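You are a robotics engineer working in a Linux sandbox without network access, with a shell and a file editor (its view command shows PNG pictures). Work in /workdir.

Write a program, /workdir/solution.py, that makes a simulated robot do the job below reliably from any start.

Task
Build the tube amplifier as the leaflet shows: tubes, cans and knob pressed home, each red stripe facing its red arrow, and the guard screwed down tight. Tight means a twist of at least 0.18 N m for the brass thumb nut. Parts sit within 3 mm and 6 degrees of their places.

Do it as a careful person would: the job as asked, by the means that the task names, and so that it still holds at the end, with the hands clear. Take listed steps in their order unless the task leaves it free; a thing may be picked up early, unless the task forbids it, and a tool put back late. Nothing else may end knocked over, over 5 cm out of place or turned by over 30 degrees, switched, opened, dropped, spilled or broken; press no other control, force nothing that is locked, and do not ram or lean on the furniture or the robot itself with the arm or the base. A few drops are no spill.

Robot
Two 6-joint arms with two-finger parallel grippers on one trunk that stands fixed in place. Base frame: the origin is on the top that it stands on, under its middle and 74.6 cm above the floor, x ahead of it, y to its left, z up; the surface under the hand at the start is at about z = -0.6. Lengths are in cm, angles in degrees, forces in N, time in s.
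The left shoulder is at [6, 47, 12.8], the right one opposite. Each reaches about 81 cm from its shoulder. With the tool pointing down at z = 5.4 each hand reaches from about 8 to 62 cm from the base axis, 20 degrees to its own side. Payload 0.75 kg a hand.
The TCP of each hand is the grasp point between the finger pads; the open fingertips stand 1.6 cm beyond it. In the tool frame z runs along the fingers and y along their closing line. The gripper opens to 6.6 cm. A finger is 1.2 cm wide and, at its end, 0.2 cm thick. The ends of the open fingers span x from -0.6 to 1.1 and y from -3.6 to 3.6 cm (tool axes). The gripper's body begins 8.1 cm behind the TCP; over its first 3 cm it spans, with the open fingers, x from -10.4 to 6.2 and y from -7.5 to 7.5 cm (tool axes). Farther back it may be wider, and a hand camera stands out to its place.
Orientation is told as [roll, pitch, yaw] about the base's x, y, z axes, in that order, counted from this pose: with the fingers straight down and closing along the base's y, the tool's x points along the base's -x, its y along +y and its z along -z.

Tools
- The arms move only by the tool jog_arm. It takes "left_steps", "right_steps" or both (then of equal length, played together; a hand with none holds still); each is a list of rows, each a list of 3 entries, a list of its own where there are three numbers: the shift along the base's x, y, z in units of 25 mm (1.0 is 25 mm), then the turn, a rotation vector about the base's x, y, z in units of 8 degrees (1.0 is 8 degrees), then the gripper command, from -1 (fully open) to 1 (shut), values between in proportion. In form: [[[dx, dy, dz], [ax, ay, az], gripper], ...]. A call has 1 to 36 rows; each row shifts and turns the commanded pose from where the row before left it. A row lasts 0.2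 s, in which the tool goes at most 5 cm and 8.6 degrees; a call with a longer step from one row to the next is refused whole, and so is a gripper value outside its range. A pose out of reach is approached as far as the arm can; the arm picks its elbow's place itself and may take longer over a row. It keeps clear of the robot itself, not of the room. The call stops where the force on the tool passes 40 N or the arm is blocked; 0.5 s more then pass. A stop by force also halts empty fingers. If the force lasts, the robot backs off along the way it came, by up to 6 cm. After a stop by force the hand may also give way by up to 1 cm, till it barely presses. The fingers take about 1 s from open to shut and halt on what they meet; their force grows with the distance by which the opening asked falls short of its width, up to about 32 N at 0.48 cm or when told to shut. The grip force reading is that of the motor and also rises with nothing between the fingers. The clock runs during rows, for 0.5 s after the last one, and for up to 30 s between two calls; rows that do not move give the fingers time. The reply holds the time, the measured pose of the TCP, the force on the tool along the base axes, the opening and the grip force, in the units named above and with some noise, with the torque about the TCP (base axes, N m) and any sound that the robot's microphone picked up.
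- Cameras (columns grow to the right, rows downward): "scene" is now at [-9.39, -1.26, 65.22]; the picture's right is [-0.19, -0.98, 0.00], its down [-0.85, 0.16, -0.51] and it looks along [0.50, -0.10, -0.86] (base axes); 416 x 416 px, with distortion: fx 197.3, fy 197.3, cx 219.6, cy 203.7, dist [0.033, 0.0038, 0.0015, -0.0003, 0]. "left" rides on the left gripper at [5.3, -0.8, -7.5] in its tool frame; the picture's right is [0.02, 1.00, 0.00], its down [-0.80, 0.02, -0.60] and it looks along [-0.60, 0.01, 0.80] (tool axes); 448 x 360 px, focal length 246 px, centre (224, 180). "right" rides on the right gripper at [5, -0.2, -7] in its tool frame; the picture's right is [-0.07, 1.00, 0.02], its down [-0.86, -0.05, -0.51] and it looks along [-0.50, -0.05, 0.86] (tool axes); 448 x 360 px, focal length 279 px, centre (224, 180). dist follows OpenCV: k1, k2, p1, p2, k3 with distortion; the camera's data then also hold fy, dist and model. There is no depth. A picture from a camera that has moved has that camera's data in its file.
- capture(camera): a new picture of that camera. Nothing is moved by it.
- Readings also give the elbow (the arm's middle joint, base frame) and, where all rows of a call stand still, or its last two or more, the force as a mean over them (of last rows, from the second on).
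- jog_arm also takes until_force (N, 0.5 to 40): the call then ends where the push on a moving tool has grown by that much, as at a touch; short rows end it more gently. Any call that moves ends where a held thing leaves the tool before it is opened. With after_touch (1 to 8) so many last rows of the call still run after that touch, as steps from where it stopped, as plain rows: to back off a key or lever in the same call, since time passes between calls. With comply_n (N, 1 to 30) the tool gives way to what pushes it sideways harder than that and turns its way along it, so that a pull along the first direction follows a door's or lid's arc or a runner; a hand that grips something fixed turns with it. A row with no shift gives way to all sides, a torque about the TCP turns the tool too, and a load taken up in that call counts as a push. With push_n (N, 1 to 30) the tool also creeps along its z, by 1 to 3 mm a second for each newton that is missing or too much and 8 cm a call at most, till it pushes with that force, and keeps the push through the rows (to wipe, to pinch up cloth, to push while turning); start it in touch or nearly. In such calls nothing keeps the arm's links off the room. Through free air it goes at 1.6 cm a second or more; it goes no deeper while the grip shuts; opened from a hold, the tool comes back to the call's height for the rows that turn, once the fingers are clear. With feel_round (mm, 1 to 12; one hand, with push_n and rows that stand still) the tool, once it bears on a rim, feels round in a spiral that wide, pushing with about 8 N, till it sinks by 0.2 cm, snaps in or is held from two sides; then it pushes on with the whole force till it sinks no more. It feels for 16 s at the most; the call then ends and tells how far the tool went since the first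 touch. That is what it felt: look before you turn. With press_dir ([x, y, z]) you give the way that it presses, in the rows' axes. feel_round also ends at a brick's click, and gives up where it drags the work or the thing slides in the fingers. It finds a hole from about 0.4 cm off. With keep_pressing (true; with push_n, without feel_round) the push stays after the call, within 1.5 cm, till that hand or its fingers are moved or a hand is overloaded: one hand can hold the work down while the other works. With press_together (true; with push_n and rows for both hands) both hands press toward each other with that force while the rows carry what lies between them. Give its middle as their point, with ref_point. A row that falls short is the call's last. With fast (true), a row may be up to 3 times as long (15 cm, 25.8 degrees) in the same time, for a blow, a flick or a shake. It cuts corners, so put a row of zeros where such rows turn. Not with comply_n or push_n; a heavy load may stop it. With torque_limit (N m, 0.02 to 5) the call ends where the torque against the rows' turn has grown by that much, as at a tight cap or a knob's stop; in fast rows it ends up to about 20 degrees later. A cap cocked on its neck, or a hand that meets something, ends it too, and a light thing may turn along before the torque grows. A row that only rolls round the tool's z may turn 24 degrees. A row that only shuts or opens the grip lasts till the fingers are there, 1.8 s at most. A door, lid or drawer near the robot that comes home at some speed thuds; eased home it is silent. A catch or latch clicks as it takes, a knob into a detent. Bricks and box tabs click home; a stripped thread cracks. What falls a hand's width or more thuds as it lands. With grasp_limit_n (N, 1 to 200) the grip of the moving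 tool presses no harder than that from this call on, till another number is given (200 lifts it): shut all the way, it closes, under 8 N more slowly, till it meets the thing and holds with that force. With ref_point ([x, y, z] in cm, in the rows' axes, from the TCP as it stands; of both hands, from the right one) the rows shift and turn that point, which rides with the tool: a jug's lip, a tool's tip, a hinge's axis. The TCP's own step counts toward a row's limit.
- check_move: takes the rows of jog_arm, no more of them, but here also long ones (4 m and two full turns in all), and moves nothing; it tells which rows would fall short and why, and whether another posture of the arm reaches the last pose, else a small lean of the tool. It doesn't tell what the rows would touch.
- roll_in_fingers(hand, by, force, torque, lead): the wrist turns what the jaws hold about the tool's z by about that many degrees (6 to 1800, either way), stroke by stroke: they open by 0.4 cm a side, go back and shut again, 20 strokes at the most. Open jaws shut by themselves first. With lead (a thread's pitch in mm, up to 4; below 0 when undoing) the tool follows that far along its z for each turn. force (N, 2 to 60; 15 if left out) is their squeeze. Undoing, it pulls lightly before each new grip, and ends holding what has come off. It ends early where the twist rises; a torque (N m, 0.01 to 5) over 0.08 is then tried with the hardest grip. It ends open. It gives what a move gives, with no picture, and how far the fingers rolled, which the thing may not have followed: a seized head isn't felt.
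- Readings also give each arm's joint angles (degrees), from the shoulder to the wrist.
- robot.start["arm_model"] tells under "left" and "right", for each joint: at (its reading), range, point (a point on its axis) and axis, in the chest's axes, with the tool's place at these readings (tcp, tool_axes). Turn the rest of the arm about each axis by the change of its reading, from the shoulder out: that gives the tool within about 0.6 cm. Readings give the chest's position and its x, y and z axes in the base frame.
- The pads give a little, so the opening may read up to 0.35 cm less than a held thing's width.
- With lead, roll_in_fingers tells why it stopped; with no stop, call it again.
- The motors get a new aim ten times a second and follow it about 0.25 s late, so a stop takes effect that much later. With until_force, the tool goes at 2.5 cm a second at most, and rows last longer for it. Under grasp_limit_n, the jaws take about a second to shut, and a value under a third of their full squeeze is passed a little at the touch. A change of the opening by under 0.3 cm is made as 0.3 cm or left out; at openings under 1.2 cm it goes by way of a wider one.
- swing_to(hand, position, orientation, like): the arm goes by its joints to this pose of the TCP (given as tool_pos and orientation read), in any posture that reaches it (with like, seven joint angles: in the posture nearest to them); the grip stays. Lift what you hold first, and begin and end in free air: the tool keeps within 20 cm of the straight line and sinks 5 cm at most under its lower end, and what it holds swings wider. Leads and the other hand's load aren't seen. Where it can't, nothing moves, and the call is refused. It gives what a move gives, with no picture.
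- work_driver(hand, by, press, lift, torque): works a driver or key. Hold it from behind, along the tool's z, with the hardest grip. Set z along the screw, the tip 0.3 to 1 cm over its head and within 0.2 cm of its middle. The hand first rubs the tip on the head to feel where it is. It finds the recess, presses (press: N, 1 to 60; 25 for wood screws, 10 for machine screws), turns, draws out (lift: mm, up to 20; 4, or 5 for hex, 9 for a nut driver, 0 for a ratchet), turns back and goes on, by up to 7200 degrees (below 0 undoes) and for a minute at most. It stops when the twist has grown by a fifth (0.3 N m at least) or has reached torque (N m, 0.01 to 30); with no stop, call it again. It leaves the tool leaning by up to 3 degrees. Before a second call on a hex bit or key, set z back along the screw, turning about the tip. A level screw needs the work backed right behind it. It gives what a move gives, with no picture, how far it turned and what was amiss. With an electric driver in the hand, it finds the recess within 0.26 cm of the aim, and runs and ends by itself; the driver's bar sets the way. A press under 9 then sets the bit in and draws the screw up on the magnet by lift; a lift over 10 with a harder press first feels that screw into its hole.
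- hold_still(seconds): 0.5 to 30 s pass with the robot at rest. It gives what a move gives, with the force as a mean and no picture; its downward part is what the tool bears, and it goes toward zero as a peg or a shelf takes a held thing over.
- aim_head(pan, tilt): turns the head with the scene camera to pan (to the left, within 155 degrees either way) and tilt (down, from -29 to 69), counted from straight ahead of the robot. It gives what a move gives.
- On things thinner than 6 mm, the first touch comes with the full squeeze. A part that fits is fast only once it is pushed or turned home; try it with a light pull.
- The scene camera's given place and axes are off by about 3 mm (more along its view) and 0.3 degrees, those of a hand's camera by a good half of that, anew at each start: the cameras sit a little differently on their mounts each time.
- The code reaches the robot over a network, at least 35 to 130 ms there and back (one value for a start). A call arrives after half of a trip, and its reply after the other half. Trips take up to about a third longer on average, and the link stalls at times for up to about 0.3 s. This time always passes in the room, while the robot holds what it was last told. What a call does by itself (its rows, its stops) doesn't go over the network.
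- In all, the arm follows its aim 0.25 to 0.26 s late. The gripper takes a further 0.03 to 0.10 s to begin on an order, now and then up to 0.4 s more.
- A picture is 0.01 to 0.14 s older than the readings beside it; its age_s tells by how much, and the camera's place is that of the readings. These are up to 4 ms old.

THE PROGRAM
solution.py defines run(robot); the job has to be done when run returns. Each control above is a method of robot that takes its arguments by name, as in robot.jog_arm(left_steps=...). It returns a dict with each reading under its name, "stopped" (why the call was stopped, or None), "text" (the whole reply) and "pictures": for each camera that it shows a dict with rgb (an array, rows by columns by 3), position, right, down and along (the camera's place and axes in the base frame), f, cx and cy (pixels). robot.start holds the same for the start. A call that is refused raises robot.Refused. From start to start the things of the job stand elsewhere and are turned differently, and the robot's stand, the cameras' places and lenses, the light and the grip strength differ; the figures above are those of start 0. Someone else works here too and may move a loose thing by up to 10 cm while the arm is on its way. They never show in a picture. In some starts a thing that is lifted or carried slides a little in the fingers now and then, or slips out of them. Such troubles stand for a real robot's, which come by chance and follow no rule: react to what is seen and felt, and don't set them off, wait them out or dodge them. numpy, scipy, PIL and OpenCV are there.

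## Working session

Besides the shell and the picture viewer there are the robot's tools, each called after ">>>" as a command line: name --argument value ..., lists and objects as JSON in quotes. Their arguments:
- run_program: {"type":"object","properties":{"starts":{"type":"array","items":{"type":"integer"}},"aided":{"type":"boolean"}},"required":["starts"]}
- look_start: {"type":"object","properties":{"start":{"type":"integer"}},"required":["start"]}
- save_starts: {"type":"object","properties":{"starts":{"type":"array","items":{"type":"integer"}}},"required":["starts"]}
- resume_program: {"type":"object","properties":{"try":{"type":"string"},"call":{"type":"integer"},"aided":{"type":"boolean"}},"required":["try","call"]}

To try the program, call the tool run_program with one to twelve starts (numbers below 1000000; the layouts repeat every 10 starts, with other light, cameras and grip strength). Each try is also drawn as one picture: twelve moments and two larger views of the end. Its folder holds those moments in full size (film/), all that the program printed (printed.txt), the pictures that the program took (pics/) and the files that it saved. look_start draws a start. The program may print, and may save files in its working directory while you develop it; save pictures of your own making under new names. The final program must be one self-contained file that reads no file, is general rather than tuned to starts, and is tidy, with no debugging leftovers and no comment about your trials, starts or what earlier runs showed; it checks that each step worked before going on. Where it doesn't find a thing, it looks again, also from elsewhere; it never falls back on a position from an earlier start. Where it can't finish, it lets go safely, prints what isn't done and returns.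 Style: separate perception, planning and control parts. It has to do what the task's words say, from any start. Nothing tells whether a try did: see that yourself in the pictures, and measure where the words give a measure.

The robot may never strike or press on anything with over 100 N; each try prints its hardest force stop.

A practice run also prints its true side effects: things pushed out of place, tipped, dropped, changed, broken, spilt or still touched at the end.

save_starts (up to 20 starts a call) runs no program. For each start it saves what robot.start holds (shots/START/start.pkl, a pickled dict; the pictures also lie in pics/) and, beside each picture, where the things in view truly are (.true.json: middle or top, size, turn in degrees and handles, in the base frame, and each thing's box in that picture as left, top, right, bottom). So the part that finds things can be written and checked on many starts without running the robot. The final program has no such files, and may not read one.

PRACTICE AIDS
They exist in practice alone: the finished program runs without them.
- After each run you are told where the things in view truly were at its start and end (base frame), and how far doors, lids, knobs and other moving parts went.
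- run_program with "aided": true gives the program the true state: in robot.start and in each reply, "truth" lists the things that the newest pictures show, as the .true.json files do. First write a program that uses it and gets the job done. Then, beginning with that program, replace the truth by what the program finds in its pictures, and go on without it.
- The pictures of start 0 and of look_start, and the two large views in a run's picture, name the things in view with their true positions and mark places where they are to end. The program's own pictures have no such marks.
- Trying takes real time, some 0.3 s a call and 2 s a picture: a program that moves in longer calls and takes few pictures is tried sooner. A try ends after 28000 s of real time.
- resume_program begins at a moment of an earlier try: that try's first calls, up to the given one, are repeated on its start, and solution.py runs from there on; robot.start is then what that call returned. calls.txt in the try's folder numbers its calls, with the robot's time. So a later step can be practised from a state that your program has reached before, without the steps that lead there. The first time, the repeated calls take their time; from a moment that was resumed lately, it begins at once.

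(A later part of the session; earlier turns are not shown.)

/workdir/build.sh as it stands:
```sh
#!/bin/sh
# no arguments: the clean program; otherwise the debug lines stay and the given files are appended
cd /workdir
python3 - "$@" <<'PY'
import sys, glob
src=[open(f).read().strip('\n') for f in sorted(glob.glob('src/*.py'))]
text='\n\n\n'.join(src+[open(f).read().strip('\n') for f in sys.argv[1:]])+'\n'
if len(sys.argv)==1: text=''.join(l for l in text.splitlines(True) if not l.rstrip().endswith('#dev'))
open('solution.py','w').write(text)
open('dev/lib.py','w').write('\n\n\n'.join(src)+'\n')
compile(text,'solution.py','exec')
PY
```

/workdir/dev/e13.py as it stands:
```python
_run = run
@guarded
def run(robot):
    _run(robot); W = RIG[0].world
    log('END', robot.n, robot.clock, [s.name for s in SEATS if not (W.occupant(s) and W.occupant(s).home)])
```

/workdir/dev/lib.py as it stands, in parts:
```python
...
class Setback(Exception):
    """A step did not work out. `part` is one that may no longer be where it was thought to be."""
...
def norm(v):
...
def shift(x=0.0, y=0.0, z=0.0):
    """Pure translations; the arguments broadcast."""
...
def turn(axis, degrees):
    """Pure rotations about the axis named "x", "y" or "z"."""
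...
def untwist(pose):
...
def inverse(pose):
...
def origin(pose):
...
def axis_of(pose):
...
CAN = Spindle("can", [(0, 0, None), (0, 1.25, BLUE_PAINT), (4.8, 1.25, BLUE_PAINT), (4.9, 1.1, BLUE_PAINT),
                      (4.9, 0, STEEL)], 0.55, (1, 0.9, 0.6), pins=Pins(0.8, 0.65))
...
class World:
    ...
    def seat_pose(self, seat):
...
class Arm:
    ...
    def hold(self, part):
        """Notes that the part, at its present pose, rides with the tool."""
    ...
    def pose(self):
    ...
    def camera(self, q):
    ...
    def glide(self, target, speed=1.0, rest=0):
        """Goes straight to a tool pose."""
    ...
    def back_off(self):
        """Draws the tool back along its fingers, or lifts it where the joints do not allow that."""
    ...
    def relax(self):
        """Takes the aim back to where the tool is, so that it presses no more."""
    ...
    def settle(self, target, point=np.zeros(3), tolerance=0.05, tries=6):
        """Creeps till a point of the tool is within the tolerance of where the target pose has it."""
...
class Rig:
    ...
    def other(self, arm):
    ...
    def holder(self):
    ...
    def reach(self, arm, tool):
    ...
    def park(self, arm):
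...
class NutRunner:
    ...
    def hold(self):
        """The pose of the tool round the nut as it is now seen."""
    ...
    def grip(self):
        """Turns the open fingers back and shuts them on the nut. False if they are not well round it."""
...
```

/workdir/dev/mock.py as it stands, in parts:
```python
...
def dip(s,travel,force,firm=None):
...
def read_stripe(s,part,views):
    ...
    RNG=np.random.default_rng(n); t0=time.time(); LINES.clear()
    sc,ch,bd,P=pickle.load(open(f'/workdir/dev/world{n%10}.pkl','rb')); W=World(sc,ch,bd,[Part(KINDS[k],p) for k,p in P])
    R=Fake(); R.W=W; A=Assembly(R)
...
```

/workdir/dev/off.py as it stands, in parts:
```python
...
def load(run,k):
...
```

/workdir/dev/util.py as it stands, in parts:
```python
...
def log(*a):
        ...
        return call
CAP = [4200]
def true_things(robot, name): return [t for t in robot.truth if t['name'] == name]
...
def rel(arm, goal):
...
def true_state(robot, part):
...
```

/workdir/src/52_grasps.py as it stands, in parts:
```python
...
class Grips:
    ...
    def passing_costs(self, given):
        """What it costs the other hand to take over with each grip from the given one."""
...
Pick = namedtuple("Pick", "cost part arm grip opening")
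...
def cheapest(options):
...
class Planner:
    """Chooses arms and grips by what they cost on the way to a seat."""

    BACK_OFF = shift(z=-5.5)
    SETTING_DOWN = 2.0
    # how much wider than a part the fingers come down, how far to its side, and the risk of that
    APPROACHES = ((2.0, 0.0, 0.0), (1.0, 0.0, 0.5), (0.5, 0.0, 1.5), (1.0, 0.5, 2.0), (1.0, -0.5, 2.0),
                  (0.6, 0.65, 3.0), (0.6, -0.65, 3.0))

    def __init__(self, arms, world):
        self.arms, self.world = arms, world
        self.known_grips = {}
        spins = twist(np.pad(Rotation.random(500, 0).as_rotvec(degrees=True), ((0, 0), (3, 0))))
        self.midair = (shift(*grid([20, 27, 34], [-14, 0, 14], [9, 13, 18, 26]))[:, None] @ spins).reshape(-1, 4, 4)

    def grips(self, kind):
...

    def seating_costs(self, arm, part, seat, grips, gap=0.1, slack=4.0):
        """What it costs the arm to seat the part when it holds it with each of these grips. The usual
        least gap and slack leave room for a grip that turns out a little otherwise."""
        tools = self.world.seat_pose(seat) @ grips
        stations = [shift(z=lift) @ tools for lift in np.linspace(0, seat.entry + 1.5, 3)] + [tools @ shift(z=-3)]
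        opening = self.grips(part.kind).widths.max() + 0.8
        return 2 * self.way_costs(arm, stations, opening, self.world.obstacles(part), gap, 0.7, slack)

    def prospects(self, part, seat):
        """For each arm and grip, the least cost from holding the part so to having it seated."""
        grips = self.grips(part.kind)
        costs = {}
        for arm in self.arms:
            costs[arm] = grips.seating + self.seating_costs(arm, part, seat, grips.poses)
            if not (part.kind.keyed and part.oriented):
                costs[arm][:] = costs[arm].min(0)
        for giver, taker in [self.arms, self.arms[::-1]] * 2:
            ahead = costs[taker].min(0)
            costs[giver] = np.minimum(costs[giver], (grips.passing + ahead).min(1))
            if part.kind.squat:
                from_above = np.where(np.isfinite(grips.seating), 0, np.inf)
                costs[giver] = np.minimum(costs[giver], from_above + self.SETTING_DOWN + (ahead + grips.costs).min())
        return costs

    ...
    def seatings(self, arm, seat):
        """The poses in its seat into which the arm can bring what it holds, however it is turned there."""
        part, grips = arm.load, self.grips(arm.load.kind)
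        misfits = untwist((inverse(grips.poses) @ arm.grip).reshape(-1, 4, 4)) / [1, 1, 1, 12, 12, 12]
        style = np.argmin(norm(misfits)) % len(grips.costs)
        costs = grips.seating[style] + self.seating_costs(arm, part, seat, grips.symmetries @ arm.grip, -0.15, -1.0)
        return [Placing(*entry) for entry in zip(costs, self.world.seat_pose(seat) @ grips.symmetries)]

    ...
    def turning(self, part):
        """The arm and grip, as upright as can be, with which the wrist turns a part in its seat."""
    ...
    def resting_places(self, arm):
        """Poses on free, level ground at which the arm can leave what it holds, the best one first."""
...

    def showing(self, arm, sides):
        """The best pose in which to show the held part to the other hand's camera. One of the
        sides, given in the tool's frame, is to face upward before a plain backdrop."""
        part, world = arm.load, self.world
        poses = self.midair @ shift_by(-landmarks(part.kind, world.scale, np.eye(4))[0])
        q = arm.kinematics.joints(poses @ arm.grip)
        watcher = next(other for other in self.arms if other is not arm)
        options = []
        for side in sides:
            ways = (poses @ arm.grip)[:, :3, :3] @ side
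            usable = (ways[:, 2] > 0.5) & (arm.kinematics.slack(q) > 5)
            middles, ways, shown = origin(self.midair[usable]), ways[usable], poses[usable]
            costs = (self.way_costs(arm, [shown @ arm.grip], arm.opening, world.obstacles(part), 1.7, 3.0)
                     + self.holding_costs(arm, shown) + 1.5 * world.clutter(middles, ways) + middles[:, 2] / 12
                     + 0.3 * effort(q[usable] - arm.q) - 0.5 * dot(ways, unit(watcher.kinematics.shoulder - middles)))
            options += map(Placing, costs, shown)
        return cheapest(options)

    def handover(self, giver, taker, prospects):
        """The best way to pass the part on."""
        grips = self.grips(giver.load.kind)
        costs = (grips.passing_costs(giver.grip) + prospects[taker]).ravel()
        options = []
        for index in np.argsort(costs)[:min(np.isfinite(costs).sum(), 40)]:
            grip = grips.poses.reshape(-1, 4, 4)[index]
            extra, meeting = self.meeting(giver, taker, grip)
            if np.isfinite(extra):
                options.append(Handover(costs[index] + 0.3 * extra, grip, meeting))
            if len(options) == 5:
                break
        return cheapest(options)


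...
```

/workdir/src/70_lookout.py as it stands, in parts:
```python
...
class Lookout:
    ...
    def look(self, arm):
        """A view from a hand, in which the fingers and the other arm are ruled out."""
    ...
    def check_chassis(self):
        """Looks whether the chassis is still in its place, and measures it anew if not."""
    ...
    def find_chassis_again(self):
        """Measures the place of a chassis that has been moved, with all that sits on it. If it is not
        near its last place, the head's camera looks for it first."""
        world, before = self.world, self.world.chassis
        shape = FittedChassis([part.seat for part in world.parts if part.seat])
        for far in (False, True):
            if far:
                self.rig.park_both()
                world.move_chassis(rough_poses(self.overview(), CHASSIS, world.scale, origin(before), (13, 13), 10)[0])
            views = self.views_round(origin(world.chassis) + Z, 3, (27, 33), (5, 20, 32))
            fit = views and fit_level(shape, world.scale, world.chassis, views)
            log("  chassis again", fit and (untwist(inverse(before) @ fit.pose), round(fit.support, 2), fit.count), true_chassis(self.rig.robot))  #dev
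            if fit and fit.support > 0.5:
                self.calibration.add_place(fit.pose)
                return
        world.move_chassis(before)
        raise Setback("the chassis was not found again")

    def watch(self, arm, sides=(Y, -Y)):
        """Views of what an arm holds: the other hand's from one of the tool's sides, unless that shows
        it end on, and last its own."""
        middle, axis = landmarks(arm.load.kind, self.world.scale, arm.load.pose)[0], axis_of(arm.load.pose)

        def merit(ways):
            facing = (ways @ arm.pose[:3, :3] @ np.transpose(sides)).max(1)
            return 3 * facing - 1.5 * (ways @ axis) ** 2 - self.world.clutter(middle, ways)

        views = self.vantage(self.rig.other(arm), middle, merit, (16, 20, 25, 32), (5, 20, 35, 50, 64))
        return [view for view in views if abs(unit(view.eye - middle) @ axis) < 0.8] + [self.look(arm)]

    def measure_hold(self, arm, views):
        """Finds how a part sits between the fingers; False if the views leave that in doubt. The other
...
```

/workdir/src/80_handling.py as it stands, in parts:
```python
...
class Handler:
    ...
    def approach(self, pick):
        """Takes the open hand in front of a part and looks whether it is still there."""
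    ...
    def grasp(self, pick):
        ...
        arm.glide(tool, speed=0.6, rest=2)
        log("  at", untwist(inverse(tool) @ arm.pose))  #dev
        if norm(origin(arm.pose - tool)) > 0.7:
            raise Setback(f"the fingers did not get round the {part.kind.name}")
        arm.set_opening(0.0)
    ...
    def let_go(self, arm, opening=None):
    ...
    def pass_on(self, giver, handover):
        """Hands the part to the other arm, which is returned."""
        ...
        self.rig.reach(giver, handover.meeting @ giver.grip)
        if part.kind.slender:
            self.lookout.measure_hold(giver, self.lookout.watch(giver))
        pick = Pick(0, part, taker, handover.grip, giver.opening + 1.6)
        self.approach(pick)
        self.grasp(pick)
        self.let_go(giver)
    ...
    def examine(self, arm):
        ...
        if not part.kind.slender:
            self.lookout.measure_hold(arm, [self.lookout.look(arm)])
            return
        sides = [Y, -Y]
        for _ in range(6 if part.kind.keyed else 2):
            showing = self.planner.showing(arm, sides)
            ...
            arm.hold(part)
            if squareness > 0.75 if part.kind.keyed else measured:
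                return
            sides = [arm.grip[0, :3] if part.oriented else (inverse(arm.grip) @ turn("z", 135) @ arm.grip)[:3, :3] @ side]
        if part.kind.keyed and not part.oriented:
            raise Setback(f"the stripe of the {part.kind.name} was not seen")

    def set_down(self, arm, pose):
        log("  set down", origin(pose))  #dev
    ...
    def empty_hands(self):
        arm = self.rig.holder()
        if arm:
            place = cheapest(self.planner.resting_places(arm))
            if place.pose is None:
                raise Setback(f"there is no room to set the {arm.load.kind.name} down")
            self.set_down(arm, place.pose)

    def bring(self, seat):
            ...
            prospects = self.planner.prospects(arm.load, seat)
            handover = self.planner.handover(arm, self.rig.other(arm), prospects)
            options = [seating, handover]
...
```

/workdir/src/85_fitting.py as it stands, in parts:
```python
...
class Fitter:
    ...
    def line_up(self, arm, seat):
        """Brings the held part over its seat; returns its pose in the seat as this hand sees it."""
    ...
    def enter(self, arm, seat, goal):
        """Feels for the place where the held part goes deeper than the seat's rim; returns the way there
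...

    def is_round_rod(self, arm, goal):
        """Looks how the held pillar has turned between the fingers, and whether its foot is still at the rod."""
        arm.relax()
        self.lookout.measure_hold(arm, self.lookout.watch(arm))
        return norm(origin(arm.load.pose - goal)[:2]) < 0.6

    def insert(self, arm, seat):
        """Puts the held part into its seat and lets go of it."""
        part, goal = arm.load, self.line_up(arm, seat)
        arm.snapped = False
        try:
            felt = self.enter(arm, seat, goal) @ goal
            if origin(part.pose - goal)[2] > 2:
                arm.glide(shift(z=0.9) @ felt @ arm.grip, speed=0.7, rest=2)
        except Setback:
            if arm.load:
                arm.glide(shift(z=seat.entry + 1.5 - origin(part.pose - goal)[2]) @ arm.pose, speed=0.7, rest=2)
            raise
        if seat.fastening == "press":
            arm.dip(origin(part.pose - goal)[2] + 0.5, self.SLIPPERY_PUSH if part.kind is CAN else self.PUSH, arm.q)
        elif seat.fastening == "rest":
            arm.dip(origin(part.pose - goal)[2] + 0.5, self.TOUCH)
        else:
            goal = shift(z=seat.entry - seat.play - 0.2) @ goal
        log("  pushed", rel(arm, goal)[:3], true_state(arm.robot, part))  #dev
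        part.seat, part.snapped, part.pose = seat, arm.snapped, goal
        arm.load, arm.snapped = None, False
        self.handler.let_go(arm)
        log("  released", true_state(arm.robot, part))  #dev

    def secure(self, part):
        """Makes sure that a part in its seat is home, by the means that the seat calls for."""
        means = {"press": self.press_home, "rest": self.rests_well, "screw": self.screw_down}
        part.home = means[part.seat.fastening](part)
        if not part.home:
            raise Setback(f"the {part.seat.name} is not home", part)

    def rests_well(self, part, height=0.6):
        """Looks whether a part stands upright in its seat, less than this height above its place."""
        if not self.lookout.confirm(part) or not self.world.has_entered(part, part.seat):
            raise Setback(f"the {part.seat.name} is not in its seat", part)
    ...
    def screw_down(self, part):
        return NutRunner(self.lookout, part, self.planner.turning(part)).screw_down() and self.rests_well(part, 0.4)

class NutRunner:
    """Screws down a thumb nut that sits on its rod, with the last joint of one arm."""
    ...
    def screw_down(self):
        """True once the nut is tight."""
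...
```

```bash
cd /workdir && python3 - <<'E'
import sys
sys.path.insert(0,'/workdir/dev'); from ed import *
sub('src/70_lookout.py','fit.support > 0.5:','fit.support > 0.45:')
# B
cut('src/85_fitting.py','    def is_round_rod','    def rests_well','''    def is_round_rod(self, arm, goal):
        """Looks how the held pillar has turned between the fingers, and whether its foot is still at the rod."""
        return norm(self.foot_offset(arm, goal)[:2]) < 0.6

    def foot_offset(self, arm, goal):
        """Measures anew how far the held part's foot is from its place in the seat."""
        arm.relax()
        self.lookout.measure_hold(arm, self.lookout.watch(arm))
        return origin(arm.load.pose - goal)

    def push_in(self, arm, seat, goal):
        """Pushes the held part down. If the hand gets all the way without a snap, the part has slid
        between the fingers, and may not be in its seat at all."""
        part = arm.load
        arm.dip(origin(part.pose - goal)[2] + 0.9, self.SLIPPERY_PUSH if part.kind is CAN else self.PUSH, arm.q)
        if not arm.snapped and origin(part.pose - goal)[2] < 0.15:
            offset = self.foot_offset(arm, goal)
            self.rig.park(self.rig.other(arm))
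            if norm(offset[:2]) > 0.6 or offset[2] > seat.entry - 0.12:
                raise Setback(f"the {seat.name} stands on the rim of its seat")

    def insert(self, arm, seat):
        """Puts the held part into its seat and lets go of it."""
        part, goal = arm.load, self.line_up(arm, seat)
        arm.snapped = False
        try:
            felt = self.enter(arm, seat, goal) @ goal
            if origin(part.pose - goal)[2] > 2:
                arm.glide(shift(z=0.9) @ felt @ arm.grip, speed=0.7, rest=2)
            if seat.fastening == "press":
                self.push_in(arm, seat, goal)
        except Setback:
            if arm.load:
                arm.glide(shift(z=seat.entry + 1.5 - origin(part.pose - goal)[2]) @ arm.pose, speed=0.7, rest=2)
            raise
        if seat.fastening == "rest":
            arm.dip(origin(part.pose - goal)[2] + 0.5, self.TOUCH)
        elif seat.fastening == "screw":
            goal = shift(z=seat.entry - seat.play - 0.2) @ goal
        log("  pushed", rel(arm, goal)[:3], true_state(arm.robot, part))  #dev
        part.seat, part.snapped, part.pose = seat, arm.snapped, goal
        arm.load, arm.snapped = None, False
        self.handler.let_go(arm)
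        log("  released", true_state(arm.robot, part))  #dev

    def secure(self, part):
        """Makes sure that a part in its seat is home, by the means that the seat calls for."""
        means = {"press": self.press_home, "rest": self.rests_well, "screw": self.screw_down}
        part.home = means[part.seat.fastening](part)
        if not part.home:
            raise Setback(f"the {part.seat.name} is not home", part)
        part.pose = self.world.seat_pose(part.seat)

''')
sub('src/85_fitting.py','''        return NutRunner(self.lookout, part, self.planner.turning(part)).screw_down() and self.rests_well(part, 0.4)''','''        tight = NutRunner(self.lookout, part, self.planner.turning(part)).screw_down()
        self.lookout.check_chassis()
        return tight and self.rests_well(part, 0.4)''')
# C
sub('src/52_grasps.py','''        costs = {}
        for arm in self.arms:
            costs[arm] = grips.seating + self.seating_costs(arm, part, seat, grips.poses)
            if not (part.kind.keyed and part.oriented):
                costs[arm][:] = costs[arm].min(0)
''','''        for margins in (self.USUAL_MARGINS, self.LEAST_MARGINS):
            costs = {arm: grips.seating + self.seating_costs(arm, part, seat, grips.poses, *margins) for arm in self.arms}
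            if np.isfinite(list(costs.values())).any():
                break
        for arm in () if part.kind.keyed and part.oriented else self.arms:
            costs[arm][:] = costs[arm].min(0)
''','''    def seating_costs(self, arm, part, seat, grips, gap=0.1, slack=4.0):
        """What it costs the arm to seat the part when it holds it with each of these grips. The usual
        least gap and slack leave room for a grip that turns out a little otherwise."""''','''    def seating_costs(self, arm, part, seat, grips, gap, slack):
        """What it costs the arm to seat the part when it holds it with each of these grips."""''',
'grips.symmetries @ arm.grip, -0.15, -1.0)','grips.symmetries @ arm.grip, *self.LEAST_MARGINS)',
'''    SETTING_DOWN = 2.0
''','''    SETTING_DOWN = 2.0
    # the hand's gap and the joints' slack at a seat; the usual ones allow for a grip that turns out otherwise
    USUAL_MARGINS, LEAST_MARGINS = (0.1, 4.0), (-0.15, -1.0)
''','''    def handover(self, giver, taker, prospects):
        """The best way to pass the part on."""
        grips = self.grips(giver.load.kind)
        costs = (grips.passing_costs(giver.grip) + prospects[taker]).ravel()''','''    def handover(self, giver, taker, ahead):
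        """The best way to pass the part on, by what each of the taker's grips costs from there on."""
        grips = self.grips(giver.load.kind)
        costs = (grips.passing_costs(giver.grip) + ahead).ravel()''')
# A, E, F
sub('src/80_handling.py','''        log("  at", untwist(inverse(tool) @ arm.pose))  #dev
        if norm(origin(arm.pose - tool)) > 0.7:
''','''        arm.settle(tool, tolerance=0.2, tries=1 if norm(origin(arm.pose - tool)) > 0.5 else 0)
        log("  at", untwist(inverse(tool) @ arm.pose))  #dev
        if norm(origin(arm.pose - tool)) > 0.7:
            arm.back_off()
''','''        if part.kind.slender:
            self.lookout.measure_hold(giver, self.lookout.watch(giver))
        pick = Pick(0, part, taker, handover.grip, giver.opening + 1.6)
        self.approach(pick)
''','''        measured = self.lookout.measure_hold(giver, self.lookout.watch(giver))
        pick = Pick(0, part, taker, handover.grip, giver.opening + 1.6)
        if not self.approach(pick) and not measured:
            raise Setback(f"the {part.kind.name} was not seen in the {giver.hand} hand")
''','''            self.lookout.measure_hold(arm, [self.lookout.look(arm)])
            return
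        sides = [Y, -Y]
        for _ in range(6 if part.kind.keyed else 2):''','''            self.lookout.measure_hold(arm, self.lookout.watch(arm))
            return
        sides = [Y, -Y]
        for _ in range(7 if part.kind.keyed else 3):''','''            if squareness > 0.75 if part.kind.keyed else measured:
                return''','''            if measured and (squareness > 0.75 or not part.kind.keyed):
                return''','''        if part.kind.keyed and not part.oriented:
            raise Setback(f"the stripe of the {part.kind.name} was not seen")''','''        raise Setback(f"it was not seen how the {part.kind.name} sits in the {arm.hand} hand")''',
'''        arm = self.rig.holder()
        if arm:
            place = cheapest(self.planner.resting_places(arm))
            if place.pose is None:
                raise Setback(f"there is no room to set the {arm.load.kind.name} down")
            self.set_down(arm, place.pose)
''','''        """Sets down what is held. A part that can only lie on its side may have to change hands for it."""
        arm = self.rig.holder()
        for _ in range(3 if arm else 0):
            place = cheapest(self.planner.resting_places(arm))
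            if place.pose is not None:
                return self.set_down(arm, place.pose)
            lengthwise = np.abs(axis_of(self.planner.grips(arm.load.kind).poses)[..., 2])
            handover = self.planner.handover(arm, self.rig.other(arm), 10 * lengthwise)
            if np.isinf(handover.cost):
                break
            arm = self.pass_on(arm, handover)
        if arm:
            raise Setback(f"there is no room to set the {arm.load.kind.name} down")
''','self.planner.handover(arm, self.rig.other(arm), prospects)','self.planner.handover(arm, self.rig.other(arm), prospects[self.rig.other(arm)])')
sub('src/70_lookout.py','''        """Views of what an arm holds: the other hand's from one of the tool's sides, unless that shows
        it end on, and last its own."""
''','''        """Views of what an arm holds, last its own. A slender part is also seen by the other hand from
        one of the tool's sides, unless that shows it end on."""
        if not arm.load.kind.slender:
            return [self.look(arm)]
''')
E
./build.sh dev/util.py dev/e13.py; cat dev/mock.py | head -60; grep -h "stripe" runs/027_*/log.txt | wc -l
```

```text
import sys,os,pickle,time,traceback
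os.makedirs('/tmp/mock',exist_ok=True); os.chdir('/tmp/mock')
exec(open('/workdir/solution.py').read())
VERB=len(sys.argv)>2; LINES=[]
def log(*a): LINES.append(' '.join(map(str,a)))
def show(*a): pass
def keep(*a,**k): return 0
true_chassis=true_state=true_error=lambda *a:''
KINDS={k.name:k for k in (CAN,LARGE_TUBE,SMALL_TUBE,KNOB,PILLAR,NUT,GUARD)}
class Fake:
    class Refused(Exception): pass
    def __init__(s):
        s.start=pickle.load(open('/workdir/shots/0/start.pkl','rb')); s.n=0; s.clock=0; s.truth=[]; s.turns=0; s.ch=dict(yaw=0); s.g={}
        s.k={h:Kinematics(h,s.start) for h in HANDS}; s.pose={h:s.k[h].tool(PARKED) for h in HANDS}; s.open={h:6.6 for h in HANDS}
        s.start.update(s.reply())
    def reply(s,**kw):
        r=dict(stopped=None,text='',pictures=s.start['pictures']); s.n+=1
        for h in HANDS:
            q=s.k[h].joints(s.pose[h]); assert np.isfinite(q).all()
            r.update({h+'_joint angles':np.insert(q,2,0),h+'_tool_pos':origin(s.pose[h]).copy(),h+'_orientation':Rotation.from_matrix(s.pose[h][:3,:3]@np.diag([-1,1,-1])).as_euler('xyz',degrees=True),h+'_opening':s.open[h],h+'_ft_torque':[0,0,0],h+'_force':[0,0,0],h+'_grip_force':0})
        r.update(kw); return r
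    def jog_arm(s,**kw):
        for h in HANDS:
            for d,a,g in kw.get(h+'_steps',[]):
                assert norm(np.array(d))<=2 and norm(np.array(a))<=1.075
                p=s.pose[h]; p[:3,3]+=2.5*np.array(d); p[:3,:3]=Rotation.from_rotvec(8*np.array(a),degrees=True).as_matrix()@p[:3,:3]; s.clock+=.2
                near=[2*q.kind.solids()[0].half[1]*s.W.scale-.2 for q in s.W.parts if s.W.shape_of(q)[0].distance(apply(p,[.3,0,1.0]))<.45]
                if g!=s.g.get(h): s.open[h]=max([(1-g)*3.3]+near[:1]); s.g[h]=g
        s.clock=round(s.clock+.6,1)
        if 'torque_limit' in kw:
            s.turns+=1
            if s.turns%9==0: return s.reply(stopped='torque')
        return s.reply()
    def __getattr__(s,n): return lambda **k: s.reply()
Arm.aim=lambda s,q,sense:q-s.kinematics.offset
_dip,_roll=Arm.dip,Arm.roll
def dip(s,travel,force,firm=None):
    L=sys._getframe(1).f_locals
    h=_dip(s,travel-(.6 if L.get('hover')==.8 else 0 if 'hover' in L else 1.1 if 'narrow' in L else .5),force,firm); s.snapped=force>30; return h
Arm.dip=dip; Arm.twist=lambda s:.7
recognise=lambda kind,scale,guess,*a,**k:Sight(1.0,kind,guess)
search_pose=lambda kind,scale,guess,*a:Fit(guess,None,1,100)
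likeness=lambda *a:1.0
Lookout.drift=lambda s,v:np.eye(4)
def read_stripe(s,part,views):
    if not part.kind.keyed: return 0.0
    if not hasattr(part,'stripe'): part.stripe=RNG.uniform(-180,180)
    p=part.pose@turn('z',part.stripe); sq=max([unit((v.eye-origin(p))@p[:3,:2])[0] for v in views if v.sees(apply(p,STRIPE)).any()]+[0])
    if sq>.2: part.pose,part.stripe,part.oriented=p,0,True
    return sq
Lookout.read_stripe=read_stripe
for n in map(int,sys.argv[1].split(',')):
    RNG=np.random.default_rng(n); t0=time.time(); LINES.clear()
    sc,ch,bd,P=pickle.load(open(f'/workdir/dev/world{n%10}.pkl','rb')); W=World(sc,ch,bd,[Part(KINDS[k],p) for k,p in P])
    R=Fake(); R.W=W; A=Assembly(R)
    def find_work(s): s.world=s.rig.world=W
    Lookout.find_work=find_work; Lookout.find_parts=lambda s:None
    out=f'{n}:'
    try:
        A.prepare(); A.ATTEMPTS=2
173
```

```bash
cd /workdir && python3 - <<'E'
import sys
sys.path.insert(0,'/workdir/dev'); from ed import *
cut('src/80_handling.py','        sides = [Y, -Y]\n','    def set_down','''        sides, shunned = [Y, -Y], []
        for _ in range(7 if part.kind.keyed else 3):
            showing = self.planner.showing(arm, sides, shunned)
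            if showing.pose is None:
                break
            self.rig.park(self.rig.other(arm))
            self.rig.reach(arm, showing.pose @ arm.grip)
            side = max(sides, key=lambda side: arm.pose[2, :3] @ side)
            views = self.lookout.watch(arm, [side])
            measured = self.lookout.measure_hold(arm, views)
            if measured and not part.kind.keyed:
                return
            if not measured or part.oriented and side @ arm.grip[0, :3] > 0.9:
                shunned.append(origin(arm.pose))
            if measured:
                squareness = self.lookout.read_stripe(part, views)
                arm.hold(part)
                if squareness > 0.75:
                    return
                sides = [arm.grip[0, :3] if part.oriented else (inverse(arm.grip) @ turn("z", 135) @ arm.grip)[:3, :3] @ side]
        raise Setback(f"it was not seen how the {part.kind.name} sits in the {arm.hand} hand")

''')
sub('src/52_grasps.py','''    def showing(self, arm, sides):
        """The best pose in which to show the held part to the other hand's camera. One of the
        sides, given in the tool's frame, is to face upward before a plain backdrop."""''','''    def showing(self, arm, sides, shunned):
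        """The best pose, away from the shunned places, in which to show the held part to the other hand's
        camera. One of the sides, given in the tool's frame, is to face upward before a plain backdrop."""''',
'''            options += map(Placing, costs, shown)''','''            costs += sum(3 * np.exp(-(norm(middles - place) / 10) ** 2) for place in shunned)
            options += map(Placing, costs, shown)''')
E
./build.sh dev/util.py dev/e13.py; sed -i "s/else 1.1 if 'narrow' in L else .5)/else 1.1 if 'narrow' in L else 1.2 if sys._getframe(1).f_code.co_name=='push_in' else .5)/" dev/mock.py; time python3 dev/mock.py 4,7 | cut -c1-600
```

```text
4: caP5.6H.H... caP6.6H.H... laP3.2... laP5.1H.H.... smP5.4H.H... smP5.6H.H... knP0.5... piP1.4.. piP0.8.. guP1.7.. thP3.0DP1.0..S['left', '270.0', '0'] thP2.6..S['left', '75.0', '7'] | 1169 1873 cpu 46
7: caP3.5H... caP5.0H... laP0.4... laP4.6H... smP3.0H... smP3.3H... knP2.5... piP2.7H... piP0.8.. guP2.0.. thP1.1..S['left', '270.0', '0'] thP1.5..S['right', '270.0', '3'] | 1052 1729 cpu 39
real	1m25.881s
user	1m25.955s
sys	0m0.112s
```

```bash
cd /workdir && sed -i 's/CAP = \[4200\]/CAP = [3600]/' dev/util.py && ./build.sh dev/util.py dev/e13.py
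```

```text
(no output)
```

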